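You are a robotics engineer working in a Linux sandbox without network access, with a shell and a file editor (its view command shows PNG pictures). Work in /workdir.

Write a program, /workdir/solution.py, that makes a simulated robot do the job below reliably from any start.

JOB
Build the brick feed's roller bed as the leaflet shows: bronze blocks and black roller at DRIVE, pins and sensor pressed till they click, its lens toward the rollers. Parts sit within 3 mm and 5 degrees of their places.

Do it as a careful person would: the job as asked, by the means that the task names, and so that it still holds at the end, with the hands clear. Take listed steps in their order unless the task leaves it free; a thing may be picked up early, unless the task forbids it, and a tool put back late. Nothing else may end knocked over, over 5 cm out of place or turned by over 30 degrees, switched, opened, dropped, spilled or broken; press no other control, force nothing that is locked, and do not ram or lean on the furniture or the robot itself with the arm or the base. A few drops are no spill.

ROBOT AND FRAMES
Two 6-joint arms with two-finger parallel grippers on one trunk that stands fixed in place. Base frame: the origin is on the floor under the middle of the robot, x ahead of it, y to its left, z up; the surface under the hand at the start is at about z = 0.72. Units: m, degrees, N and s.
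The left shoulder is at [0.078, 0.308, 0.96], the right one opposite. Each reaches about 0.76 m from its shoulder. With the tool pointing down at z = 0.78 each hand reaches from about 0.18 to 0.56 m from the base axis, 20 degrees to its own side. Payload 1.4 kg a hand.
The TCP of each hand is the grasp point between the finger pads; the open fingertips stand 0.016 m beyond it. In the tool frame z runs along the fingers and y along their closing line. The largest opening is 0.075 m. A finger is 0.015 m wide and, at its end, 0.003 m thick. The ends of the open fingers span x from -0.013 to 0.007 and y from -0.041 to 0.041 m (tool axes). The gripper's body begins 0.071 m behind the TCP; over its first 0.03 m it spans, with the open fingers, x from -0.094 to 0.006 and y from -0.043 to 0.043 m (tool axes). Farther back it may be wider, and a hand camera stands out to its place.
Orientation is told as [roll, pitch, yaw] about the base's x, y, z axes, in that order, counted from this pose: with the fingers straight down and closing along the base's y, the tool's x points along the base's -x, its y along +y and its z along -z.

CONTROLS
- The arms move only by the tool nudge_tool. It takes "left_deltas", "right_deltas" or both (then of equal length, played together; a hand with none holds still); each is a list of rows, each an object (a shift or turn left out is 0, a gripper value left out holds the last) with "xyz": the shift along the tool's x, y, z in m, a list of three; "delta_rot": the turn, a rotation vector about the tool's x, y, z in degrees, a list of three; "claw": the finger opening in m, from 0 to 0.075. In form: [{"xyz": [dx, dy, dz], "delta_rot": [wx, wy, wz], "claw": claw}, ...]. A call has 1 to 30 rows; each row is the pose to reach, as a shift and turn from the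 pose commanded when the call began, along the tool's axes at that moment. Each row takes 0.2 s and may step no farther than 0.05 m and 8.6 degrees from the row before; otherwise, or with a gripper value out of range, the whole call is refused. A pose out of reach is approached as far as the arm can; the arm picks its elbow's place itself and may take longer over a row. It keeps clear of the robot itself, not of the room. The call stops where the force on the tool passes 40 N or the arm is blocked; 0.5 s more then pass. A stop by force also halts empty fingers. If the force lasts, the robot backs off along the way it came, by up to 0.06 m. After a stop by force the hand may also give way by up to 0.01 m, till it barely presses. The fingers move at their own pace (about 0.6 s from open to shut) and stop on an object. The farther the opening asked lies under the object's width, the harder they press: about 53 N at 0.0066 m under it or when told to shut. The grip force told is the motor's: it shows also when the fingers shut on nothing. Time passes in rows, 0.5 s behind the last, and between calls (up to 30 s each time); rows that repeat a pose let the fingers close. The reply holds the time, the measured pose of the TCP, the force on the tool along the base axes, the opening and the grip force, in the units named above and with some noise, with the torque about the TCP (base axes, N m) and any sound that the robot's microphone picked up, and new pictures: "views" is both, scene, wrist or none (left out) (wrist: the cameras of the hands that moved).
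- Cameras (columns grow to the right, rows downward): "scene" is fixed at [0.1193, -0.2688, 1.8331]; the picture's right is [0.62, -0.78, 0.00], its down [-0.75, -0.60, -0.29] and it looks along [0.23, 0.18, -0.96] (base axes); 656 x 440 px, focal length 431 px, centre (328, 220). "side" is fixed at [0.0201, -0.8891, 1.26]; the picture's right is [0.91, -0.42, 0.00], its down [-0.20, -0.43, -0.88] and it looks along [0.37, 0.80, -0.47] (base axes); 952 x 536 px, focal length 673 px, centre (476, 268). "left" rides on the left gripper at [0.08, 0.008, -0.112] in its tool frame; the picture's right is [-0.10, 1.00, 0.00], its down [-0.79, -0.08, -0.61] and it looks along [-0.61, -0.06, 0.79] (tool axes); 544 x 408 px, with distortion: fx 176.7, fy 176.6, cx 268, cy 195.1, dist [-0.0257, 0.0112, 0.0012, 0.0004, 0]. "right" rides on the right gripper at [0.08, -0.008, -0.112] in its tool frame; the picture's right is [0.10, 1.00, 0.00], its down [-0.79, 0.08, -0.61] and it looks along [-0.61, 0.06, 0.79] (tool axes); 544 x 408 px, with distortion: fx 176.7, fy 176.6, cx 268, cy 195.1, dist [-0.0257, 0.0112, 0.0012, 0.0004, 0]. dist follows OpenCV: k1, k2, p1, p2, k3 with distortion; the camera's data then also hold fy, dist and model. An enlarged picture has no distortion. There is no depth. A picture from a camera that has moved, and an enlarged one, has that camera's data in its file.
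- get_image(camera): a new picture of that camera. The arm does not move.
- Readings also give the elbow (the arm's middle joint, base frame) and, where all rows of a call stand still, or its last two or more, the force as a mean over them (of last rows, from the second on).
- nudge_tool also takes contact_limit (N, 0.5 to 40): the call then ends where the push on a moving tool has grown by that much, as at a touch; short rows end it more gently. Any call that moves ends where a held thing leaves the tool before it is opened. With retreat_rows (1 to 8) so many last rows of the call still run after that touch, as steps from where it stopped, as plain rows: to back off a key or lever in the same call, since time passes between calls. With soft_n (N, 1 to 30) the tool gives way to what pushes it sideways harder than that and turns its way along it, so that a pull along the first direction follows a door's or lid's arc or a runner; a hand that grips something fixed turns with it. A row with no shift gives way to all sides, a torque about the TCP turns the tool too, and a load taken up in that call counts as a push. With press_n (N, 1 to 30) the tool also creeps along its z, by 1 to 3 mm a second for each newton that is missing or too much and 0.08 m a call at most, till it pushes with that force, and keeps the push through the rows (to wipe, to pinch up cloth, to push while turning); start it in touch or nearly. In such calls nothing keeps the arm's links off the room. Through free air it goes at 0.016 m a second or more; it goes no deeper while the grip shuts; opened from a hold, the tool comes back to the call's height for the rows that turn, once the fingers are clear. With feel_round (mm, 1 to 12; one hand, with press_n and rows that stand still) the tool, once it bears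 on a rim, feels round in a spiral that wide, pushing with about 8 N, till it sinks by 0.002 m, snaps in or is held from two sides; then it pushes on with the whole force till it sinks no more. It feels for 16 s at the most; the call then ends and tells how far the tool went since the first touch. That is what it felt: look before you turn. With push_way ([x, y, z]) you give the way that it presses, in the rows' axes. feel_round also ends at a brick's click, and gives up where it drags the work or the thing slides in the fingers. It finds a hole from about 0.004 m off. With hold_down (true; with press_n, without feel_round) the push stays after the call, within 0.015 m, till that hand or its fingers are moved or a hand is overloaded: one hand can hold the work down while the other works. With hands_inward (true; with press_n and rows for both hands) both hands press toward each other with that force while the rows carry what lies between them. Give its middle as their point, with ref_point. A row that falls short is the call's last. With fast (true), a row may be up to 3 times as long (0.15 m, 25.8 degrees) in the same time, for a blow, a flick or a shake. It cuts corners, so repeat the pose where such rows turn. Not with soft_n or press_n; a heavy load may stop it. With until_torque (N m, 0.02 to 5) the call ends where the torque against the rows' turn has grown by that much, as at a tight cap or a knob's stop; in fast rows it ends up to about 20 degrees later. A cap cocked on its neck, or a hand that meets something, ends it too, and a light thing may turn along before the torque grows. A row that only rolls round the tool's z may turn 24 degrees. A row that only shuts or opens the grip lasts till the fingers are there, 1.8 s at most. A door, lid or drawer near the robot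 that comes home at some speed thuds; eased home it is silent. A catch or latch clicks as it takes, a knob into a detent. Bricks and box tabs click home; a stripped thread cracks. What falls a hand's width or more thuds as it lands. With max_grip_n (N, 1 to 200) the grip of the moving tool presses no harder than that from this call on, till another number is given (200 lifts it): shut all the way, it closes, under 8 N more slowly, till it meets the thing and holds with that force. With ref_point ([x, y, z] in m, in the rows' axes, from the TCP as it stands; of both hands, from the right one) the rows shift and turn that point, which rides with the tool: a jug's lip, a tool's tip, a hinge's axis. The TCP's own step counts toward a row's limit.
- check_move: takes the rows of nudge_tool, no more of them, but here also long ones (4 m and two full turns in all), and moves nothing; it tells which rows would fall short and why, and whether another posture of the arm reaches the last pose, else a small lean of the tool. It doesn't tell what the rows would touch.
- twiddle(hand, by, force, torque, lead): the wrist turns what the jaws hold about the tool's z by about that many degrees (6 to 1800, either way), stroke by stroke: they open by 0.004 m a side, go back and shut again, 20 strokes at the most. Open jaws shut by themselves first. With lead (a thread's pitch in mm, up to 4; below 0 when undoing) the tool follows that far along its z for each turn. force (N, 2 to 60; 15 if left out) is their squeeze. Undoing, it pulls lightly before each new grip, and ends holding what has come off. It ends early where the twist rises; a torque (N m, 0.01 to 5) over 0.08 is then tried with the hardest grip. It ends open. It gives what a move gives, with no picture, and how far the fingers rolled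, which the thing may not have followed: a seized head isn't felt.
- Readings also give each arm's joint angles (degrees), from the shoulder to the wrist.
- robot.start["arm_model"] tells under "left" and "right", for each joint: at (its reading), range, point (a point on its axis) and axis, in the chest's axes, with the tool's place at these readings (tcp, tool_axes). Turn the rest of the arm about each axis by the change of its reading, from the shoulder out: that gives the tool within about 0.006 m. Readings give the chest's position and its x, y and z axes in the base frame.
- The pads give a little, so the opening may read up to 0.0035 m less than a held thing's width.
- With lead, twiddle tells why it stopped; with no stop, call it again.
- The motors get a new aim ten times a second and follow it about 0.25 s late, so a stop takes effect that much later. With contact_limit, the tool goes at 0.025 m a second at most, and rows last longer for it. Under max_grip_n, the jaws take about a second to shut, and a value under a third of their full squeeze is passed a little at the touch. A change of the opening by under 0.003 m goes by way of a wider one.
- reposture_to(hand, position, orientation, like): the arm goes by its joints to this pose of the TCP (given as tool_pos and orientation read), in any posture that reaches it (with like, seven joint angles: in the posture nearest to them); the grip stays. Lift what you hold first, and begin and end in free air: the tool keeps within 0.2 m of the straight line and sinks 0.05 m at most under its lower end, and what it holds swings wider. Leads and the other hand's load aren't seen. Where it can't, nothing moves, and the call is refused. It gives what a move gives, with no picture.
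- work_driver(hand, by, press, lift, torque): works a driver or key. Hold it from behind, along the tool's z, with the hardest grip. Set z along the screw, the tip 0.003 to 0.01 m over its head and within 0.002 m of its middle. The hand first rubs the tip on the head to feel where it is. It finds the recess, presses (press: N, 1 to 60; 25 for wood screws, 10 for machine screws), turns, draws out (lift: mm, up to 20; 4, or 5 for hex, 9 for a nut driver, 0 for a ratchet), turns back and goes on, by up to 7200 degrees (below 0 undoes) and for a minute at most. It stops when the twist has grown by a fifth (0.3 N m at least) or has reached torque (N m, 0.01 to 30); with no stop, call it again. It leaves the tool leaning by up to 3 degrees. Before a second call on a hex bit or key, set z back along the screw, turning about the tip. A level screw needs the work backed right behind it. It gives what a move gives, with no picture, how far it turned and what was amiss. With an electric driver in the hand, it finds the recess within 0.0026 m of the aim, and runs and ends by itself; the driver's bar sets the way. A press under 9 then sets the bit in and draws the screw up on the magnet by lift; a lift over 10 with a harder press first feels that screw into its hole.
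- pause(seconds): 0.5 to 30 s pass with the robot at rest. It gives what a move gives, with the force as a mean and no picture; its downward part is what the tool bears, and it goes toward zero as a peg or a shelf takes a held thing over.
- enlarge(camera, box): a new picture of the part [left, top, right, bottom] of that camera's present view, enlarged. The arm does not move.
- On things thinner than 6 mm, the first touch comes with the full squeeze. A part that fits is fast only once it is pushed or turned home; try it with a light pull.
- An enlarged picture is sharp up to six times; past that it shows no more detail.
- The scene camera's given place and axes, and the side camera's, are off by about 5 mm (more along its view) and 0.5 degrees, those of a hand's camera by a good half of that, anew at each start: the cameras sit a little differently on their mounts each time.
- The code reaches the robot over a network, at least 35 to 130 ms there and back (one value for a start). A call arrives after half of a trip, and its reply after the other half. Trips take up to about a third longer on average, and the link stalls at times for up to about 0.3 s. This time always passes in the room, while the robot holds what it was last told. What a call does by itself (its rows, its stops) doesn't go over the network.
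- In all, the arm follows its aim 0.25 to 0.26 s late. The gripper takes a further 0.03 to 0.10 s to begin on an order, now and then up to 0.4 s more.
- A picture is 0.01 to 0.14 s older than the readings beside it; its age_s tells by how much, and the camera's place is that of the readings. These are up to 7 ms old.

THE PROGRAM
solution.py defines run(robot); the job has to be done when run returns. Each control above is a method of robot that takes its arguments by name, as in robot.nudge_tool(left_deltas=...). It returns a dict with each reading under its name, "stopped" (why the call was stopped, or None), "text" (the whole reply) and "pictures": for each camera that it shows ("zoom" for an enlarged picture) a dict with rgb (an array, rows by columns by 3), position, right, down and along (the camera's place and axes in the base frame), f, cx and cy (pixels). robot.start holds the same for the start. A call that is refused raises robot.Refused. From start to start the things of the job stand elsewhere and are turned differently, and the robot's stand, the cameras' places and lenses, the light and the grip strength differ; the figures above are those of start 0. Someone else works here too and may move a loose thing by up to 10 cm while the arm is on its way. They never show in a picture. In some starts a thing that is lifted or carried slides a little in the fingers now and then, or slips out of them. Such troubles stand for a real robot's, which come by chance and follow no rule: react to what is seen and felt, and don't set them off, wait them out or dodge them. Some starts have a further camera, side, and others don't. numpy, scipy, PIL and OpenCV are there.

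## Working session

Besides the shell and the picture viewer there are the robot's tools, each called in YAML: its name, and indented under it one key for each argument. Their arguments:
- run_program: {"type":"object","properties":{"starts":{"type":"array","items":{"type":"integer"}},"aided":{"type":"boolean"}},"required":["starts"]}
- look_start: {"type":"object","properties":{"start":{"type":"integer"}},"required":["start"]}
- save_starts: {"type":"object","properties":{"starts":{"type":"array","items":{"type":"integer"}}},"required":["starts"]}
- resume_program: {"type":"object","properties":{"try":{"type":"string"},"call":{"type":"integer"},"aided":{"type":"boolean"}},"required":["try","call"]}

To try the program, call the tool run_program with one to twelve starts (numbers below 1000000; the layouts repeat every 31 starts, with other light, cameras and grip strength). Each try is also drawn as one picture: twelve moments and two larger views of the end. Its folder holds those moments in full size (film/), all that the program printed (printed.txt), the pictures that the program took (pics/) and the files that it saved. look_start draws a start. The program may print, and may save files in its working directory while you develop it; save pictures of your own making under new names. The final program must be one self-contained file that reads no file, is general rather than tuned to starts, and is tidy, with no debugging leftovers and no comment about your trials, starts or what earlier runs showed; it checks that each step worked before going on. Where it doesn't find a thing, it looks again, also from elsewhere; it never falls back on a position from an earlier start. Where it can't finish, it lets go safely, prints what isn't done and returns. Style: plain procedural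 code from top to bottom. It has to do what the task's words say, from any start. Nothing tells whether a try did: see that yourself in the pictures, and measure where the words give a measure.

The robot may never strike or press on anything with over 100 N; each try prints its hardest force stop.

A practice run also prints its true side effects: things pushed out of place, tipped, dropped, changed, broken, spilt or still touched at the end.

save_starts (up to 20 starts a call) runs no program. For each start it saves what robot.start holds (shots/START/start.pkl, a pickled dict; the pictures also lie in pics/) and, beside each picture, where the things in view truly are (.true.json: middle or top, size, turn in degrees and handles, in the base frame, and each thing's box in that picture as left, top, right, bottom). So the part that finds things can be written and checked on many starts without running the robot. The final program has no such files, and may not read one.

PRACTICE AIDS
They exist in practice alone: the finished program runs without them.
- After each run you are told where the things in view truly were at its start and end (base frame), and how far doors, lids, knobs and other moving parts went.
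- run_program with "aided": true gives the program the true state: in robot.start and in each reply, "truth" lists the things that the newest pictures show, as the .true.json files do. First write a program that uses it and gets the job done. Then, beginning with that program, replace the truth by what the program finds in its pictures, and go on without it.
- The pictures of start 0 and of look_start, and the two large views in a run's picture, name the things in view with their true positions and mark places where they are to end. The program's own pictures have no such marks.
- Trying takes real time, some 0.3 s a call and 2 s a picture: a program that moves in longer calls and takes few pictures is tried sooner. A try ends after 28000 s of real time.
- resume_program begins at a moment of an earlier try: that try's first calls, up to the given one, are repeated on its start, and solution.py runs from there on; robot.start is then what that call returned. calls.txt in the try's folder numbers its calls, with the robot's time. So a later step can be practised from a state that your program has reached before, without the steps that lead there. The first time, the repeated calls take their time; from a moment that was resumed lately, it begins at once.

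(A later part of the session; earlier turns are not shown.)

View /workdir/pics/a.png

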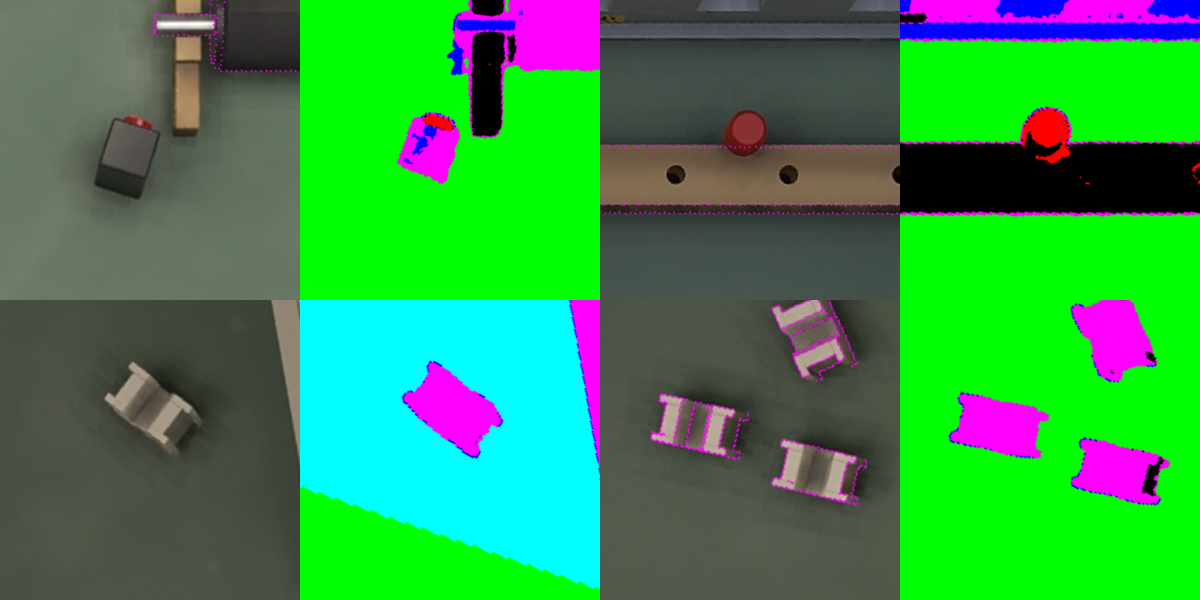

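```bash
cd /workdir; ls; wc -l src/*; cat src/geo.py src/see.py
```

```text
dev.py
dims2.py
err1.py
err2.py
fitdims.py
frameP.pkl
kin.py
lib0.py
mont.py
old
pics
runs
shots
solution.py
src
start0
t.py
t2.py
x1.py
x2.py
   56 src/arm.py
  125 src/geo.py
  202 src/see.py
  210 src/survey.py
   73 src/things.py
  666 total
import itertools

import cv2
import numpy as np
from scipy.spatial import ConvexHull
from scipy.spatial.transform import Rotation

MM = 0.001
DEG = np.pi / 180
EX, EY, EZ = np.eye(3)


# ------------------------------------------------------------------ poses

def pose(position=(0, 0, 0), axes=np.eye(3)):
    T = np.eye(4)
    T[:3, :3], T[:3, 3] = axes, position
    return T


def turn(axis, degrees):
    return pose(axes=Rotation.from_rotvec(np.asarray(axis, float) * degrees * DEG).as_matrix())


def shift(x=0.0, y=0.0, z=0.0):
    """A shift given in millimetres."""
    return pose(np.array([x, y, z], float) * MM)


def inverse(T):
    return pose(-T[:3, :3].T @ T[:3, 3], T[:3, :3].T)


def carry(T, points):
    return np.asarray(points) @ T[:3, :3].T + T[:3, 3]


def twist_pose(twist):
    return pose(twist[:3], Rotation.from_rotvec(twist[3:]).as_matrix())


def pose_twist(T):
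    return np.r_[T[:3, 3], Rotation.from_matrix(T[:3, :3]).as_rotvec()]


def unit(v):
    return v / (np.linalg.norm(v, axis=-1, keepdims=True) + 1e-12)


# ------------------------------------------------------------------ shapes (in millimetres)

def box(x, y, z):
    return np.array(list(itertools.product(x, y, z)), float)


def rod(profile, axis=2, at=(0, 0, 0), sides=24):
    """A turned piece from (place along the axis, radius) pairs."""
    a = np.arange(sides) * 2 * np.pi / sides
    points = np.vstack([np.c_[r * np.cos(a), r * np.sin(a), np.full(sides, h)] for h, r in profile])
    return np.roll(points, axis + 1, axis=1) + at


def ring(x, y, z, radius, sides=12):
    a = np.arange(sides + 1) * 2 * np.pi / sides
    return np.c_[x + radius * np.cos(a), y + radius * np.sin(a), np.full(sides + 1, z)]


def depth_in(shape, points):
    """Distance of points from each convex piece of a shape; below zero inside."""
    return np.maximum.reduceat(points @ shape["planes"][:, :3].T + shape["planes"][:, 3], shape["first"], axis=1)


def make_shape(pieces, lines=(), step=2.0, edges=True):
    """Convex pieces and drawn lines, with sample points along every edge that can show."""
    planes, first, rows = [], [], []
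    for piece in pieces:
        hull = ConvexHull(piece * MM)
        first.append(sum(map(len, planes)))
        planes.append(hull.equations[np.unique(np.round(hull.equations, 5), axis=0, return_index=True)[1]])
        for face, others in enumerate(hull.neighbors if edges else ()):
            for corner, other in enumerate(others):
                n1, n2 = hull.equations[face, :3], hull.equations[other, :3]
                if other > face and n1 @ n2 < 0.9999:
                    rows.append((*hull.points[np.delete(hull.simplices[face], corner)], n1, n2, False))
    for line in lines:
        rows += [(a * MM, b * MM, EZ, EZ, True) for a, b in zip(line[:-1], line[1:])]
    shape = {"planes": np.vstack(planes), "first": np.array(first), "pieces": [p * MM for p in pieces]}
    corners = np.vstack(shape["pieces"])
    shape["middle"] = (corners.min(0) + corners.max(0)) / 2
    shape["radius"] = np.linalg.norm(corners - shape["middle"], axis=1).max()
    if not edges:
        return shape
    samples = []
    for a, b, n1, n2, drawn in rows:
        count = max(1, int(np.linalg.norm(b - a) / (step * MM)))
        samples += [np.r_[a + (b - a) * (k + 0.5) / count, unit(b - a), n1, n2, drawn] for k in range(count)]
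    s = np.array(samples)
    points, tangent, n1, n2, drawn = s[:, :3], s[:, 3:6], s[:, 6:9], s[:, 9:12], s[:, 12] > 0
    rounded = (n1 * n2).sum(1) > np.cos(33 * DEG)
    across = np.cross(tangent, n1)
    filled = sum(depth_in(shape, points + 0.2 * MM * (np.cos(a) * n1 + np.sin(a) * across)).min(1) < 0
                 for a in (np.arange(16) + 0.31) * np.pi / 8)
    keep = drawn | np.where(rounded, filled <= 8, (filled != 8) & (filled < 15))
    shape.update(points=points[keep], tangent=tangent[keep], n1=n1[keep], n2=n2[keep], rounded=(rounded & ~drawn)[keep])
    return shape


def hidden(eye, points, things):
    """Which points one of the (shape, pose) things hides from the eye."""
    out = np.zeros(len(points), bool)
    for shape, T in things:
        back = inverse(T)
        e, p = carry(back, eye), carry(back, points)
        way = unit(e - p)
        to_middle = shape["middle"] - p
        near = np.flatnonzero(~out & (np.linalg.norm(np.cross(to_middle, way), axis=1) < shape["radius"]))
        if not len(near):
            continue
        normal, offset = shape["planes"][:, :3], shape["planes"][:, 3] + 0.05 * MM
        gap, rate = (p[near] + 0.4 * MM * way[near]) @ normal.T + offset, (e - p[near]) @ normal.T
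        t = -gap / np.where(np.abs(rate) < 1e-12, 1e-12, rate)
        enter = np.maximum.reduceat(np.where(rate < 0, t, 0), shape["first"], axis=1)
        leave = np.minimum.reduceat(np.where(rate >= 0, t, 1), shape["first"], axis=1)
        out[near] = (np.maximum(enter, 0) < np.minimum(leave, 1)).any(1)
    return out


# ------------------------------------------------------------------ pictures

def camera_pose(picture):
    u, _, vt = np.linalg.svd(np.c_[picture["right"], picture["down"], picture["along"]])
    return pose(picture["position"], u @ vt)


def make_view(picture, T=None):
    """A picture with the pose T that its camera is believed to have."""
    return {"rgb": picture["rgb"], "T": camera_pose(picture) if T is None else T, "dist": picture.get("dist"),
            "f": np.array([picture["f"], picture.get("fy", picture["f"])]),
            "c": np.array([picture["cx"], picture["cy"]]) - 0.5, "memo": {}}


def project(view, points):
    q = carry(inverse(view["T"]), points)
    xy = q[..., :2] / np.maximum(q[..., 2:], 1e-3)
    if view["dist"] is not None:
        k1, k2, p1, p2 = view["dist"][:4]
        x, y = np.moveaxis(np.clip(xy, -3, 3), -1, 0)
        r2 = x * x + y * y
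        radial = 1 + k1 * r2 + k2 * r2 * r2
        xy = np.stack([x * radial + 2 * p1 * x * y + p2 * (r2 + 2 * x * x),
                       y * radial + p1 * (r2 + 2 * y * y) + 2 * p2 * x * y], -1)
    return xy * view["f"] + view["c"]


def on_level(view, pixels, z):
    """Where the rays through pixels of an undistorted view meet the level z."""
    xy = (np.asarray(pixels, float) - view["c"]) / view["f"]
    rays = np.concatenate([xy, np.ones_like(xy[..., :1])], -1) @ view["T"][:3, :3].T
    return view["T"][:3, 3] + rays * (z - view["T"][2, 3]) / rays[..., 2:]


def in_view(view, uv, margin=3):
    h, w = view["rgb"].shape[:2]
    return (uv[..., 0] > margin) & (uv[..., 0] < w - 1 - margin) & (uv[..., 1] > margin) & (uv[..., 1] < h - 1 - margin)


def sample(image, uv):
    uv = uv.astype(np.float32)
    return cv2.remap(image, uv[..., 0], uv[..., 1], cv2.INTER_LINEAR, borderMode=cv2.BORDER_REPLICATE)


def tones(view):
    """The picture on a scale where dark and bright edges weigh alike."""
    if "tones" not in view["memo"]:
        view["memo"]["tones"] = 100 * np.log(cv2.GaussianBlur(view["rgb"].astype(np.float32), (0, 0), 0.7) + 60)
    return view["memo"]["tones"]


def edge_distances(view):
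    """For each of 12 directions, how far each pixel is from an edge that runs that way."""
    if "edges" not in view["memo"]:
        image = tones(view)
        gx, gy = cv2.Sobel(image, cv2.CV_32F, 1, 0) / 8, cv2.Sobel(image, cv2.CV_32F, 0, 1) / 8
        angle = 0.5 * np.arctan2(2 * (gx * gy).mean(2), (gx * gx - gy * gy).mean(2))
        size = np.sqrt((gx * gx + gy * gy).mean(2))
        floor = max(1.2, 2.6 * np.median(size))
        thin = cv2.Canny((50 * size * np.cos(angle)).astype(np.int16), (50 * size * np.sin(angle)).astype(np.int16),
                         50 * floor, 75 * floor, L2gradient=True) > 0
        maps = [cv2.distanceTransform((~(thin & (np.abs(np.sin(angle - k * np.pi / 12)) < 0.29))).astype(np.uint8),
                                      cv2.DIST_L2, 3) for k in range(12)]
        view["memo"]["edges"] = np.minimum(np.array(maps), 100)
        view["memo"]["floor"] = floor
    return view["memo"]["edges"]


def outline(view, shape, T, others, most=600):
    """The visible edge points of a shape at T: their indices, pixels, picture normals and pixel motion per twist."""
    eye = view["T"][:3, 3]
    to_eye = carry(inverse(T), eye) - shape["points"]
    show = ~shape["rounded"] | ((to_eye * shape["n1"]).sum(1) * (to_eye * shape["n2"]).sum(1) < 0)
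    show &= np.abs((unit(to_eye) * shape["tangent"]).sum(1)) < 0.97
    world = carry(T, shape["points"])
    show &= in_view(view, project(view, world)) & ((world - eye) @ view["T"][:3, 2] > 0.02)
    index = np.flatnonzero(show)
    if len(index) > 3 * most:
        index = np.sort(np.random.default_rng(0).choice(index, 3 * most, replace=False))
    index = index[~hidden(eye, world[index], [(shape, T)] + list(others))]
    index = index[np.linspace(0, len(index) - 1, min(most, len(index))).astype(int)]
    local, world = shape["points"][index], world[index]
    uv = project(view, world)
    slope = np.stack([(project(view, world + 1e-4 * axis) - uv) / 1e-4 for axis in T[:3, :3].T], -1)
    along = unit(np.einsum("nij,nj->ni", slope, shape["tangent"][index]))
    return {"index": index, "uv": uv, "normal": np.c_[-along[:, 1], along[:, 0]], "local": local,
            "motion": np.concatenate([slope, np.cross(local[:, None, :], slope)], 2)}


def edge_offsets(view, line, reach):
    """Offsets and strengths of the edges found along each normal of an outline."""
    edge_distances(view)
    steps = np.arange(-reach - 1, reach + 1.1, 0.5)
    normal = line["normal"]
    grid = line["uv"][:, None, :] + steps[None, :, None] * normal[:, None, :]
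    along = np.c_[normal[:, 1], -normal[:, 0]][:, None, :]
    profile = sum(sample(tones(view), grid + k * along) for k in (-1.0, 0.0, 1.0)) / 3
    size = np.sqrt(((profile[:, 2:] - profile[:, :-2]) ** 2).mean(2))
    a, b, c = size[:, :-2], size[:, 1:-1], size[:, 2:]
    peak = (b >= a) & (b > c) & (b > view["memo"]["floor"])
    offset = steps[2:-2] + 0.25 * (a - c) / np.minimum(a - 2 * b + c, -1e-6) * peak
    return offset, peak * b / (b + 4)


def search_pose(view, shape, T, spread, others, rng, count=1500):
    """A coarse search round T, among twists of covariance spread, for the pose whose edges lie on the picture's."""
    maps = edge_distances(view)
    line = outline(view, shape, T, others, 260)
    if len(line["uv"]) < 12:
        return T
    root = np.linalg.cholesky(spread + 1e-14 * np.eye(6))
    way = np.round(np.arctan2(line["normal"][:, 1], line["normal"][:, 0]) / (np.pi / 12)).astype(int) % 12
    reach = np.einsum("nij,jk->nik", line["motion"], root)
    size = np.sqrt((reach ** 2).sum((1, 2)).mean())
    h, w = maps.shape[1:]
    tries = rng.normal(size=(count, 6)) * 1.2
    tries[0] = 0
    metric = np.einsum("nij,nik->jk", reach, reach) / len(reach)
    values, axes = np.linalg.eigh(metric)
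    width = max(size / 3, 1.5)
    while True:
        twists = tries @ root.T
        moved = line["local"] @ Rotation.from_rotvec(twists[:, 3:]).as_matrix().transpose(0, 2, 1) + twists[:, None, :3]
        uv = np.round(project(view, carry(T, moved))).astype(int)
        gap = maps[way, np.clip(uv[..., 1], 0, h - 1), np.clip(uv[..., 0], 0, w - 1)]
        score = (in_view(view, uv, 0) / (1 + (gap / width) ** 2)).mean(1) - 0.003 * (tries ** 2).sum(1)
        order = np.argsort(-score)
        if width <= 1.5:
            return T @ twist_pose(twists[order[0]])
        best = tries[order[:count // 25]]
        width = max(width * 0.7, 1.49)
        jitter = rng.normal(size=(count, 6)) * np.minimum(0.45, 0.8 * width / np.sqrt(np.maximum(values, 1e-9))) @ axes.T
        jitter[:len(best)] = 0
        tries = np.tile(best, (25, 1)) + jitter


def refine_pose(views, shape, T, centre, spread, others, widths=(2.5, 1.5, 1.0, 0.7)):
    """Pulls the edges of a shape onto those of the views. Gives the pose, its covariance and the share of edges met."""
    prior = np.linalg.inv(spread + 1e-14 * np.eye(6))
    share, cover = 0.0, spread
    for width in widths:
        lines = [(view, outline(view, shape, T, others)) for view in views]
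        lines = [(view, line) for view, line in lines if len(line["uv"]) > 5]
        if not lines:
            return T, spread, 0.0
        J = np.vstack([np.einsum("ni,nij->nj", line["normal"], line["motion"]) for _, line in lines])
        offset, strength = map(np.vstack, zip(*[edge_offsets(view, line, int(3 * width) + 1) for view, line in lines]))
        back, step = pose_twist(inverse(T) @ centre), np.zeros(6)
        for _ in range(6):
            weight = strength * np.exp(-0.5 * ((offset - (J @ step)[:, None]) / width) ** 2)
            total = weight.sum(1)
            aim = (weight * offset).sum(1) / (total + 1e-9)
            trust = total / (total + 0.15) / width ** 2 * min(0.5, 40 / len(J) ** 0.85)
            cover = np.linalg.inv(J.T @ (J * trust[:, None]) + prior)
            step = cover @ (J.T @ (trust * aim) + prior @ back)
        T = T @ twist_pose(step)
        share = float((total > 0.15).mean())
    return T, cover, share


def locate(view, shape, T, spread, others=(), rounds=2):
    """The pose of a shape that is expected at T, as the best of a few searches."""
    found = [refine_pose([view], shape, T, T, spread, others)]
    for seed in range(rounds):
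        start = search_pose(view, shape, T, spread, others, np.random.default_rng(seed))
        found.append(refine_pose([view], shape, start, T, spread, others))
    prior = np.linalg.inv(spread + 1e-14 * np.eye(6))
    away = [pose_twist(inverse(T) @ f[0]) for f in found]
    return found[int(np.argmax([f[2] - 0.002 * a @ prior @ a for f, a in zip(found, away)]))]


def spread_of(mm, degrees):
    return np.diag(np.r_[np.broadcast_to(mm, 3) * MM, np.broadcast_to(degrees, 3) * DEG] ** 2)


def spread_in(spread, source, target):
    """A covariance of twists at the pose source, told at the pose target."""
    T = inverse(target) @ source
    R = T[:3, :3]
    A = np.block([[R, np.cross(T[:3, 3], R.T).T], [np.zeros((3, 3)), R]])
    return A @ spread @ A.T


def stitch(tiles):
    """One view from enlarged pictures of a camera that stood still."""
    views = [make_view(tile) for tile in tiles]
    T, f = views[0]["T"], views[0]["f"]
    maps = [np.diag([*f, 1]) @ T[:3, :3].T @ v["T"][:3, :3] @ np.linalg.inv([[v["f"][0], 0, v["c"][0]], [0, v["f"][1], v["c"][1]], [0, 0, 1]])
            for v in views]
    h, w = views[0]["rgb"].shape[:2]
    corners = np.vstack([cv2.perspectiveTransform(np.float64([[(0, 0), (w - 1, h - 1)]]), H)[0] for H in maps])
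    low = corners.min(0)
    size = tuple(np.ceil(corners.max(0) - low).astype(int))
    inside = np.pad(np.ones((h - 4, w - 4), np.float32), 2)
    total, weight = 0.0, 1e-6
    for v, H in zip(views, maps):
        H = np.array([[1, 0, -low[0]], [0, 1, -low[1]], [0, 0, 1]]) @ H
        share = cv2.warpPerspective(inside, H, size)[..., None]
        total, weight = total + share * cv2.warpPerspective(v["rgb"], H, size, flags=cv2.INTER_CUBIC), weight + share
    return {"rgb": np.round(total / weight).astype(np.uint8), "T": T, "f": f, "c": -low, "dist": None, "memo": {}}
```

```bash
cd /workdir; cat src/arm.py src/things.py
```

```text
# ------------------------------------------------------------------ the arms' geometry (joint angles in degrees)

SIDE = {"left": 1, "right": -1}
DOWN = np.diag([-1.0, 1.0, -1.0])
LOWEST = np.array([-100, -60, 14, -86, 8, -114])
HIGHEST = np.array([100, 110, 165, 86, 172, 114])
UPPER_ARM, FOREARM = 0.264, np.hypot(0.245, 0.06)


def chain(hand, q):
    """The tool's pose, the Jacobian per degree and the weight's torque on each joint."""
    s = SIDE[hand]
    points = np.c_[[0.06, 0.08, 0.08, 0.325, 0.325, 0.325], np.full(6, 0.3 * s), [0.92, 0.96, 1.224, 1.284, 1.21, 1.17]]
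    axes = np.array([-s * EZ, EY, EY, EY, s * EX, s * EZ])
    T = np.eye(4)
    for k, angle in enumerate(q - np.array([0, 0, 90, 90, 90, 0])):
        step = pose(points[k]) @ turn(axes[k], angle) @ pose(-points[k])
        points[k], axes[k], T = carry(T, points[k]), T[:3, :3] @ axes[k], T @ step
    T = T @ pose((0.281, 0.3 * s, 1.0437), DOWN)
    masses = [(1, points[1:3].mean(0), 1.2), (2, points[2:4].mean(0), 1.0), (3, points[4], 0.45), (5, carry(T, (-0.04, 0, -0.1)), 0.9)]
    weight = [sum(np.cross(c - points[j], -9.8 * m * EZ) @ axes[j] for k, c, m in masses if k >= j) for j in range(6)]
    return T, np.vstack([np.cross(axes, T[:3, 3] - points).T, axes.T]) * DEG, np.array(weight)


def joints_for(hand, T):
    """The joint angles for one or many tool poses, and how much longer the arm could stretch."""
    s = SIDE[hand]
    x, z = T[..., :3, 0], T[..., :3, 2]
    w = T[..., :3, 3] - 0.1663 * z - 0.044 * x - (0.06, 0.3 * s, 0.96)
    swing = np.arctan2(w[..., 1], w[..., 0])
    out = np.stack([np.cos(swing), np.sin(swing), 0 * swing], -1)
    aside = np.arcsin(np.clip(np.cross(out, z)[..., 2], -1, 1))
    pitch = np.arctan2((z * out).sum(-1), z[..., 2]) % (2 * np.pi)
    r, h = (w * out).sum(-1) - 0.02 - 0.074 * np.sin(pitch), w[..., 2] - 0.074 * np.cos(pitch)
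    span = np.hypot(r, h)
    bend = np.arccos(np.clip((span ** 2 - UPPER_ARM ** 2 - FOREARM ** 2) / (2 * UPPER_ARM * FOREARM), -1, 1))
    shoulder = np.arctan2(r, h) - np.arctan2(FOREARM * np.sin(bend), UPPER_ARM + FOREARM * np.cos(bend))
    elbow = bend + np.arctan2(0.06, 0.245)
    x0 = np.cos(pitch)[..., None] * out - np.sin(pitch)[..., None] * EZ
    roll = np.arctan2((x * np.cross(z, x0)).sum(-1), (x * x0).sum(-1))
    q = np.stack([-s * swing, shoulder, elbow, pitch - shoulder - elbow, np.pi / 2 + s * aside, -s * roll], -1)
    return q / DEG, UPPER_ARM + FOREARM - span


def read_pose(reading, hand):
    return pose(reading[hand + "_tool_pos"], Rotation.from_euler("xyz", reading[hand + "_orientation"], degrees=True).as_matrix() @ DOWN)


def read_joints(reading, hand):
    """The joint readings, with their rounding evened out by the finer reading of the tool's place."""
    q = np.delete(reading[hand + "_joint angles"], 2)
    T, J, _ = chain(hand, q)
    J = J[:3] / MM
    return q + J.T @ np.linalg.solve(J @ J.T + 4 * np.eye(3), (reading[hand + "_tool_pos"] - T[:3, 3]) / MM)


# ------------------------------------------------------------------ the frame and the parts

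BENCH = 0.72
WALL_TOP = 54.0


def frame_shape():
    pieces = [box((-82, 82), (-135, 135), (0, 4)), box((76, 118), (-14, 14), (0, 47.5)), box((88.6, 115.4), (-13.4, 13.4), (47.5, 58.3))]
    holes = []
    for x in (-70, 70):
        wall = (x - 5.9, x + 5.9)
        pieces.append(box(wall, (-135, 135), (4, 28)))
        for a, b in ((-135, -102.45), (-77.55, -42.45), (-17.55, 17.55), (42.45, 77.55), (102.45, 135)):
            pieces.append(np.vstack([box(wall, (a, b), (28, WALL_TOP - 1.9)),
                                     box(wall, (a + 1.4 * (a > -135), b - 1.4 * (b < 135)), (WALL_TOP,))]))
        for side in (-1, 1):
            holes.append(ring(x, 122 * side, WALL_TOP, 3.5))
            pieces.append(rod([(WALL_TOP, 2.8), (59, 2.8), (62, 1.5)], at=(x, 60 * side, 0), sides=12))
    return make_shape(pieces, holes)


def block_shape():
    pieces = [box((-4.4, 4.4), (-9.25, 9.25), (-13, -0.6))]
    for side in (-1, 1):
        for end, across in ((12.05, (-6.4, 6.4)), (15, (6.4, 9.25)), (15, (-9.25, -6.4))):
            pieces.append(np.vstack([box((4.4 * side, end * side), across, (-13, 9.5)), box((6.1 * side, end * side), across, (13,))]))
    return make_shape(pieces, step=1.0)


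def roller_shape(pulley):
    pieces = [rod([(-59.5, 15.5), (-57, 18), (57, 18), (59.5, 15.5)], 0, sides=36),
              rod([(-83, 4), (-59.5, 4)], 0, sides=16), rod([(59.5, 4), (83, 4)], 0, sides=16)]
    return make_shape(pieces + [rod([(83, 14), (95, 14)], 0)] * pulley)


FRAME = frame_shape()
BLOCK = block_shape()
BAR = make_shape([box((-135, 135), (-8, 8), (-5, 5))], [ring(x, 0, z, 3.4) for x in (-122, -60, 60, 122) for z in (-5, 5)])
PIN = make_shape([rod([(-8.6, 8), (5.4, 8), (8.6, 6.6)]), rod([(-8.6, 2.75), (-24.8, 2.75), (-28.6, 1.55)], sides=12)], step=1.0)
SENSOR = make_shape([box((-10, 10), (-10, 10), (-20, 20)), rod([(10, 5), (13, 5)], 0, (0, 0, 12))], step=1.0)
HOLDER = make_shape([box((-84.5, 84.5), (-11.5, 11.5), (-11, 11))])

UPRIGHT, OVER = np.eye(4), turn(EX, 180)
ON_FACE, ON_END = turn(EX, 90), turn(EY, 90)
BLOCK_RESTS = [UPRIGHT, OVER, ON_FACE, ON_END]

# For each kind: its shape, the colours of its pieces, the ways it can rest, how many there are, its half width
# and how high its wooden stand holds it (mm).
KINDS = {
    "holder": dict(shape=HOLDER, colours=["wood"], rests=[UPRIGHT], count=1, half=11),
    "drive roller": dict(shape=roller_shape(1), colours=["black", "steel", "steel", "bronze"], rests=[UPRIGHT], count=1, half=18, stand=2),
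    "steel roller": dict(shape=roller_shape(0), colours=["steel"] * 3, rests=[UPRIGHT], count=3, half=18, stand=2),
    "bar": dict(shape=BAR, colours=["yellow"], rests=[UPRIGHT], count=2, half=8, stand=8),
    "sensor": dict(shape=SENSOR, colours=["black", "red"], rests=[UPRIGHT, OVER, ON_FACE, inverse(ON_FACE), inverse(ON_END)], count=1, half=10),
    "pin": dict(shape=PIN, colours=["red", "steel"], rests=[ON_END, UPRIGHT, OVER], count=4, half=8),
    "bronze block": dict(shape=BLOCK, colours=["bronze"] * 7, rests=BLOCK_RESTS, count=2, half=9),
    "nylon block": dict(shape=BLOCK, colours=["white"] * 7, rests=BLOCK_RESTS, count=6, half=9),
}


def corners_of(shape, T):
    return carry(T, np.vstack(shape["pieces"]))


def resting(shape, T, level):
    """The pose T, raised or lowered until the shape stands on the level."""
    return pose(EZ * (level - corners_of(shape, T)[:, 2].min())) @ T


def solids(things):
    return [(thing["shape"], thing["T"]) for thing in things]
```

```bash
cd /workdir; cat src/survey.py
```

```text
# ------------------------------------------------------------------ finding things in a view

AREA = box((170, 850), (-640, 480), (1000 * BENCH,)) * MM
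WORLD = {"things": [], "bench colour": {}}


def silhouette(view, things, grow=0):
    mask = np.zeros(view["rgb"].shape[:2], np.uint8)
    for shape, T in things:
        for piece in shape["pieces"]:
            points = carry(T, piece)
            if ((points - view["T"][:3, 3]) @ view["T"][:3, 2]).min() > 0.01:
                cv2.fillConvexPoly(mask, cv2.convexHull(np.round(16 * project(view, points)).astype(np.int32)), 1, shift=4)
    return cv2.dilate(mask, disc(grow)) > 0


def disc(radius):
    return cv2.getStructuringElement(cv2.MORPH_ELLIPSE, (2 * int(round(radius)) + 1,) * 2)


def pixels_per_mm(view, point):
    return view["f"][0] * MM / max((point - view["T"][:3, 3]) @ view["T"][:3, 2], 0.05)


def crop(view, shape, T, margin):
    """The part of a view round a shape, with a margin in millimetres."""
    uv, border = project(view, corners_of(shape, T)), margin * pixels_per_mm(view, T[:3, 3]) + 8
    h, w = view["rgb"].shape[:2]
    (x0, y0), (x1, y1) = np.clip(uv.min(0) - border, 0, (w - 16, h - 16)).astype(int), np.clip(uv.max(0) + border, 16, (w, h)).astype(int)
    return dict(view, rgb=view["rgb"][y0:max(y1, y0 + 16), x0:max(x1, x0 + 16)], c=view["c"] - (x0, y0), memo={})


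def smooth_patches(view):
    """Labels of the patches that no edge crosses; 0 marks the edges."""
    image = cv2.GaussianBlur(tones(view), (0, 0), 1.0)
    slope = np.sqrt((cv2.Sobel(image, cv2.CV_32F, 1, 0) ** 2 + cv2.Sobel(image, cv2.CV_32F, 0, 1) ** 2).max(2)) / 8
    edges = (slope > max(0.8, 3 * np.median(slope[slope > 0]))).astype(np.uint8)
    return cv2.connectedComponents(1 - cv2.morphologyEx(edges, cv2.MORPH_CLOSE, disc(2)), connectivity=4)[1]


def colour_masks(view, camera):
    """Which pixels have which colour, judged against the green of the bench. Glare counts as bench."""
    if "masks" not in view["memo"]:
        image = np.log(cv2.GaussianBlur(view["rgb"].astype(np.float32), (0, 0), 0.8) + 8)
        u, v, light = image[..., 0] - image[..., 1], image[..., 2] - image[..., 1], image.mean(2)
        if camera not in WORLD["bench colour"]:
            green = (u < -0.03) & (v < -0.03) & (light > 3)
            WORLD["bench colour"][camera] = np.median(u[green]), np.median(v[green])
        u, v = u - WORLD["bench colour"][camera][0], v - WORLD["bench colour"][camera][1]
        green = (np.abs(u) < 0.065) & (v > -0.14) & (v < 0.08)
        patches = smooth_patches(view)
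        greenness = np.bincount(patches.ravel(), green.ravel()) / np.maximum(np.bincount(patches.ravel()), 1)
        share, total = (cv2.GaussianBlur(a[::8, ::8].astype(np.float32), (0, 0), 10) for a in (green, green * light))
        light -= cv2.resize((total + 1e-4 * np.median(light)) / (share + 1e-4), light.shape[::-1])
        bench = green | (patches > 0) & (greenness > 0.15)[patches] & (u < 0.25) & ((light > -0.15) | (u < 0.1))
        plain = ~bench & (u > 0) & (u < 0.25) & (v > -0.06) & (v < 0.27)
        view["memo"]["masks"] = {
            "bench": bench, "steel": plain, "frame": plain & (v > 0.1) & (light > -0.3),
            "black": plain & (light < -0.15), "white": plain & (u > 0.1) & (v < 0.095) & (light > -0.5),
            "wood": (u > 0.23) & (u < 0.55) & (v < -0.05) & (v > -0.36), "red": (u > 0.33) & (v > -0.1),
            "yellow": (u > 0.18) & (u < 0.42) & (v < -0.38), "bronze": (u > 0.22) & (u < 0.75) & (v < -0.3),
            "cloth": (u > 0.62) & (v < -0.3), "blue": (u < -0.2) & (v > 0.3)}
    return view["memo"]["masks"]


def find_frame(view, masks):
    """The frame's pose as the view tells it, or None."""
    cells = np.stack(np.meshgrid(np.arange(0.25, 0.85, 0.005), np.arange(-0.5, 0.45, 0.005), [BENCH + 0.03], indexing="ij"), -1)[:, :, 0]
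    grey = sample(masks["frame"].astype(np.float32), project(view, cells))
    x, y = np.mgrid[-40:41, -40:41] * 5.0
    tries = []
    for yaw in range(-90, 90, 6):
        a, b = np.abs(x * np.cos(yaw * DEG) + y * np.sin(yaw * DEG)), np.abs(y * np.cos(yaw * DEG) - x * np.sin(yaw * DEG))
        fit = cv2.filter2D(grey, -1, 2.0 * ((a < 78) & (b < 135)) - ((a < 100) & (b < 157)), borderType=cv2.BORDER_CONSTANT)
        tries.append((fit.max(), yaw, cells.reshape(-1, 3)[fit.argmax()]))
    _, yaw, middle = max(tries, key=lambda t: t[0])
    T = pose((*middle[:2], BENCH)) @ turn(EZ, yaw)
    view = crop(view, FRAME, T, 70)
    found = [locate(view, FRAME, T @ turn(EZ, flip), spread_of(7, (0.5, 0.5, 3)), rounds=4) for flip in (0, 180)]
    T, _, share = max(found, key=lambda f: f[2])
    return T if share > 0.6 else None


def stencil(view, kind, T, window, scale):
    """For each colour of a kind, where it shows in a scaled window of the view."""
    low, size = window
    names = sorted(set(kind["colours"]))
    labels = np.zeros(size[::-1], np.uint8)
    pieces = [carry(T, piece) for piece in kind["shape"]["pieces"]]
    for k in np.argsort([-np.linalg.norm(piece.mean(0) - view["T"][:3, 3]) for piece in pieces]):
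        hull = cv2.convexHull(np.round(16 * ((project(view, pieces[k]) - low) * scale - 0.5)).astype(np.int32))
        cv2.fillConvexPoly(labels, hull, names.index(kind["colours"][k]) + 1, shift=4)
    return {name: (labels == k + 1).astype(np.float32) for k, name in enumerate(names)}


def match_rests(view, masks, kind, seed):
    """For each way of resting, the pose near the pixel seed whose outline covers most of the right colours."""
    shape = kind["shape"]
    middle = on_level(view, seed, BENCH + kind["half"] * MM)
    reach = (shape["radius"] + np.linalg.norm(shape["middle"])) / MM
    per_mm = pixels_per_mm(view, middle)
    step = max(0.8, reach / 50)
    scale, half, play = 1 / (step * per_mm), int(1.3 * reach / step), int(0.75 * reach / step)
    to_window = np.array([[scale, 0, half + play - 0.5 - scale * seed[0]], [0, scale, half + play - 0.5 - scale * seed[1]]])
    gain = {name: 2 * cv2.warpAffine(masks[name].view(np.uint8), to_window, (2 * (half + play),) * 2).astype(np.float32) - 1
            for name in kind["colours"]}
    best = []
    for rest in kind["rests"]:
        tries = []
        for yaw in np.arange(0, 360 if len(set(kind["colours"])) > 1 or shape is BLOCK else 180, min(10.0, 300 / reach)):
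            T = resting(shape, pose(middle) @ turn(EZ, yaw) @ rest, BENCH + 0.7 * kind.get("stand", 0) * MM)
            T[:3, 3] = on_level(view, seed, T[2, 3])
            drawn = stencil(view, kind, T, (seed - half / scale, (2 * half,) * 2), scale)
            fit = sum(cv2.matchTemplate(gain[name], drawn[name], cv2.TM_CCORR) * (1 + 3 * (name != kind["colours"][0]) * (name != "steel"))
                      for name in drawn)
            T[:3, 3] = on_level(view, seed + (np.array(cv2.minMaxLoc(fit)[3]) - play) / scale, T[2, 3])
            tries.append((fit.max(), fit.max() / sum(d.sum() for d in drawn.values()), T))
        best.append(max(tries, key=lambda t: t[0]))
    return [(gained / max(b[0] for b in best), filled, T) for gained, filled, T in best if filled > 0.25]


def set_down(view, shape, T, others):
    """Slides a pose along the line of sight until the shape lies on something; None if nothing would hold it."""
    way = view["T"][:3, 3] - T[:3, 3]
    body = shape["pieces"][0] if shape is PIN else np.vstack([*shape["pieces"], shape["points"][::5]])

    def sunk(lift):
        points = carry(pose(way / way[2] * lift * MM) @ T, body)
        return min([points[:, 2].min() - BENCH + 1.5 * MM] + [depth_in(other, carry(inverse(at), points)).min() for other, at in others]) < -2 * MM

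    lift = next((lift for lift in range(90) if not sunk(lift)), 0)
    return pose(way / way[2] * (lift + 2 * (lift > 0)) * MM) @ T if sunk(lift - 12) else None


def ray_spread(view, T, aside, along, tilt, yaw):
    """The covariance of a pose that is less sure along the line of sight (millimetres and degrees)."""
    way = np.r_[unit(view["T"][:3, 3] - T[:3, 3]), 0, 0, 0] * along * MM
    return spread_in(spread_of((aside, aside, 0.5), (tilt, tilt, yaw)) + np.outer(way, way), pose(T[:3, 3]), T)


def fit_at(view, masks, name, seed, others):
    """The thing of a kind that best explains the view near the pixel seed, or None."""
    kind, fits = KINDS[name], []
    shape, reach = kind["shape"], kind["shape"]["radius"] / MM
    for gained, filled, T in match_rests(view, masks, kind, seed):
        usual = 0.06 * (T[2, 2] > 0.9) * (shape is not PIN)
        T = set_down(view, shape, T, others) if gained > 0.7 else None
        if T is not None:
            spread = ray_spread(view, T, max(1.5, reach / 30), 1 + 0.4 * kind.get("stand", 0), 1.0, min(6, 200 / reach))
            T, _, share = locate(crop(view, shape, T, 25), shape, T, spread, others, 1 + (reach > 60))
            fits.append((share + 0.5 * gained + usual, {"kind": name, "shape": shape, "T": T, "sure": share + 0.5 * min(filled, 0.8)}))
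    return max(fits, key=lambda f: f[0])[1] if fits else None


def find_kind(view, masks, name, count, others):
    """Up to count things of a kind that the masks show, the surest first."""
    kind, masks, found = KINDS[name], dict(masks), []
    per_mm = pixels_per_mm(view, on_level(view, np.array(view["rgb"].shape[1::-1]) / 2, BENCH))
    size = int(1.3 * kind["half"] * per_mm) | 1
    length = int(max(size, kind["shape"]["radius"] / MM * per_mm)) | 1
    colour = masks[kind["colours"][0]].astype(np.float32)
    dense = cv2.blur(colour, (size, size))
    merit = (dense > 0.5) * (dense + 2 * cv2.blur(colour, (length, length)))
    for _ in range(count + 12):
        _, top, _, seed = cv2.minMaxLoc(merit)
        if top == 0 or sum(thing["sure"] > 1.15 for thing in found) >= count:
            break
        cv2.circle(merit, seed, size, 0, -1)
        thing = fit_at(view, masks, name, np.array(seed, float), others + solids(found))
        if thing and thing["sure"] > 0.85:
            found.append(thing)
            covered = silhouette(view, solids([thing]), per_mm)
            merit[covered] = 0
            masks.update({key: masks[key] & ~covered for key in kind["colours"]})
    return sorted(found, key=lambda thing: -thing["sure"])[:count]


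def large_areas(view, masks, blind):
    """The pixels of the leaflets and of cloth."""
    per_mm = pixels_per_mm(view, on_level(view, np.array(view["rgb"].shape[1::-1]) / 2, BENCH)) / 2
    areas = []
    for mask, least, sides in ((masks["white"], 30, 4), (masks["cloth"], 15, 8)):
        small = cv2.morphologyEx((mask & ~blind)[::2, ::2].astype(np.uint8), cv2.MORPH_CLOSE, disc(2 * per_mm))
        cv2.drawContours(small, cv2.findContours(small, cv2.RETR_EXTERNAL, cv2.CHAIN_APPROX_SIMPLE)[0], -1, 1, -1)
        whole = np.zeros_like(small)
        for contour in cv2.findContours(cv2.morphologyEx(small, cv2.MORPH_OPEN, disc(least * per_mm)), cv2.RETR_EXTERNAL, cv2.CHAIN_APPROX_SIMPLE)[0]:
            hull = cv2.convexHull(contour)
            cv2.fillConvexPoly(whole, cv2.approxPolyN(hull, sides) if len(hull) > sides else hull, 1)
        areas.append(cv2.resize(cv2.dilate(whole, disc(1)), mask.shape[::-1], interpolation=cv2.INTER_NEAREST) > 0)
    return areas


def find_things(view, camera, wanted, known, blind):
    """The wanted things {kind: count} in a view, apart from the known ones and outside the blind pixels."""
    masks = colour_masks(view, camera)
    paper, cloth = large_areas(view, masks, blind)
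    free = silhouette(view, [({"pieces": [AREA]}, np.eye(4))]) & ~(blind | paper | cloth)
    free &= ~silhouette(view, solids(t for t in known if t["kind"] not in ("frame", "holder")), 2)
    on_frame = silhouette(view, solids(t for t in known if t["kind"] == "frame"), 2)
    found = []
    for name, count in wanted.items():
        if count > 0:
            left = {key: mask & free & ~(on_frame & (key in ("steel", "black"))) for key, mask in masks.items()}
            new = find_kind(view, left, name, count, solids(known + found))
            found += new
            if name != "holder":
                free &= ~silhouette(view, solids(new), 2)
    return found
```

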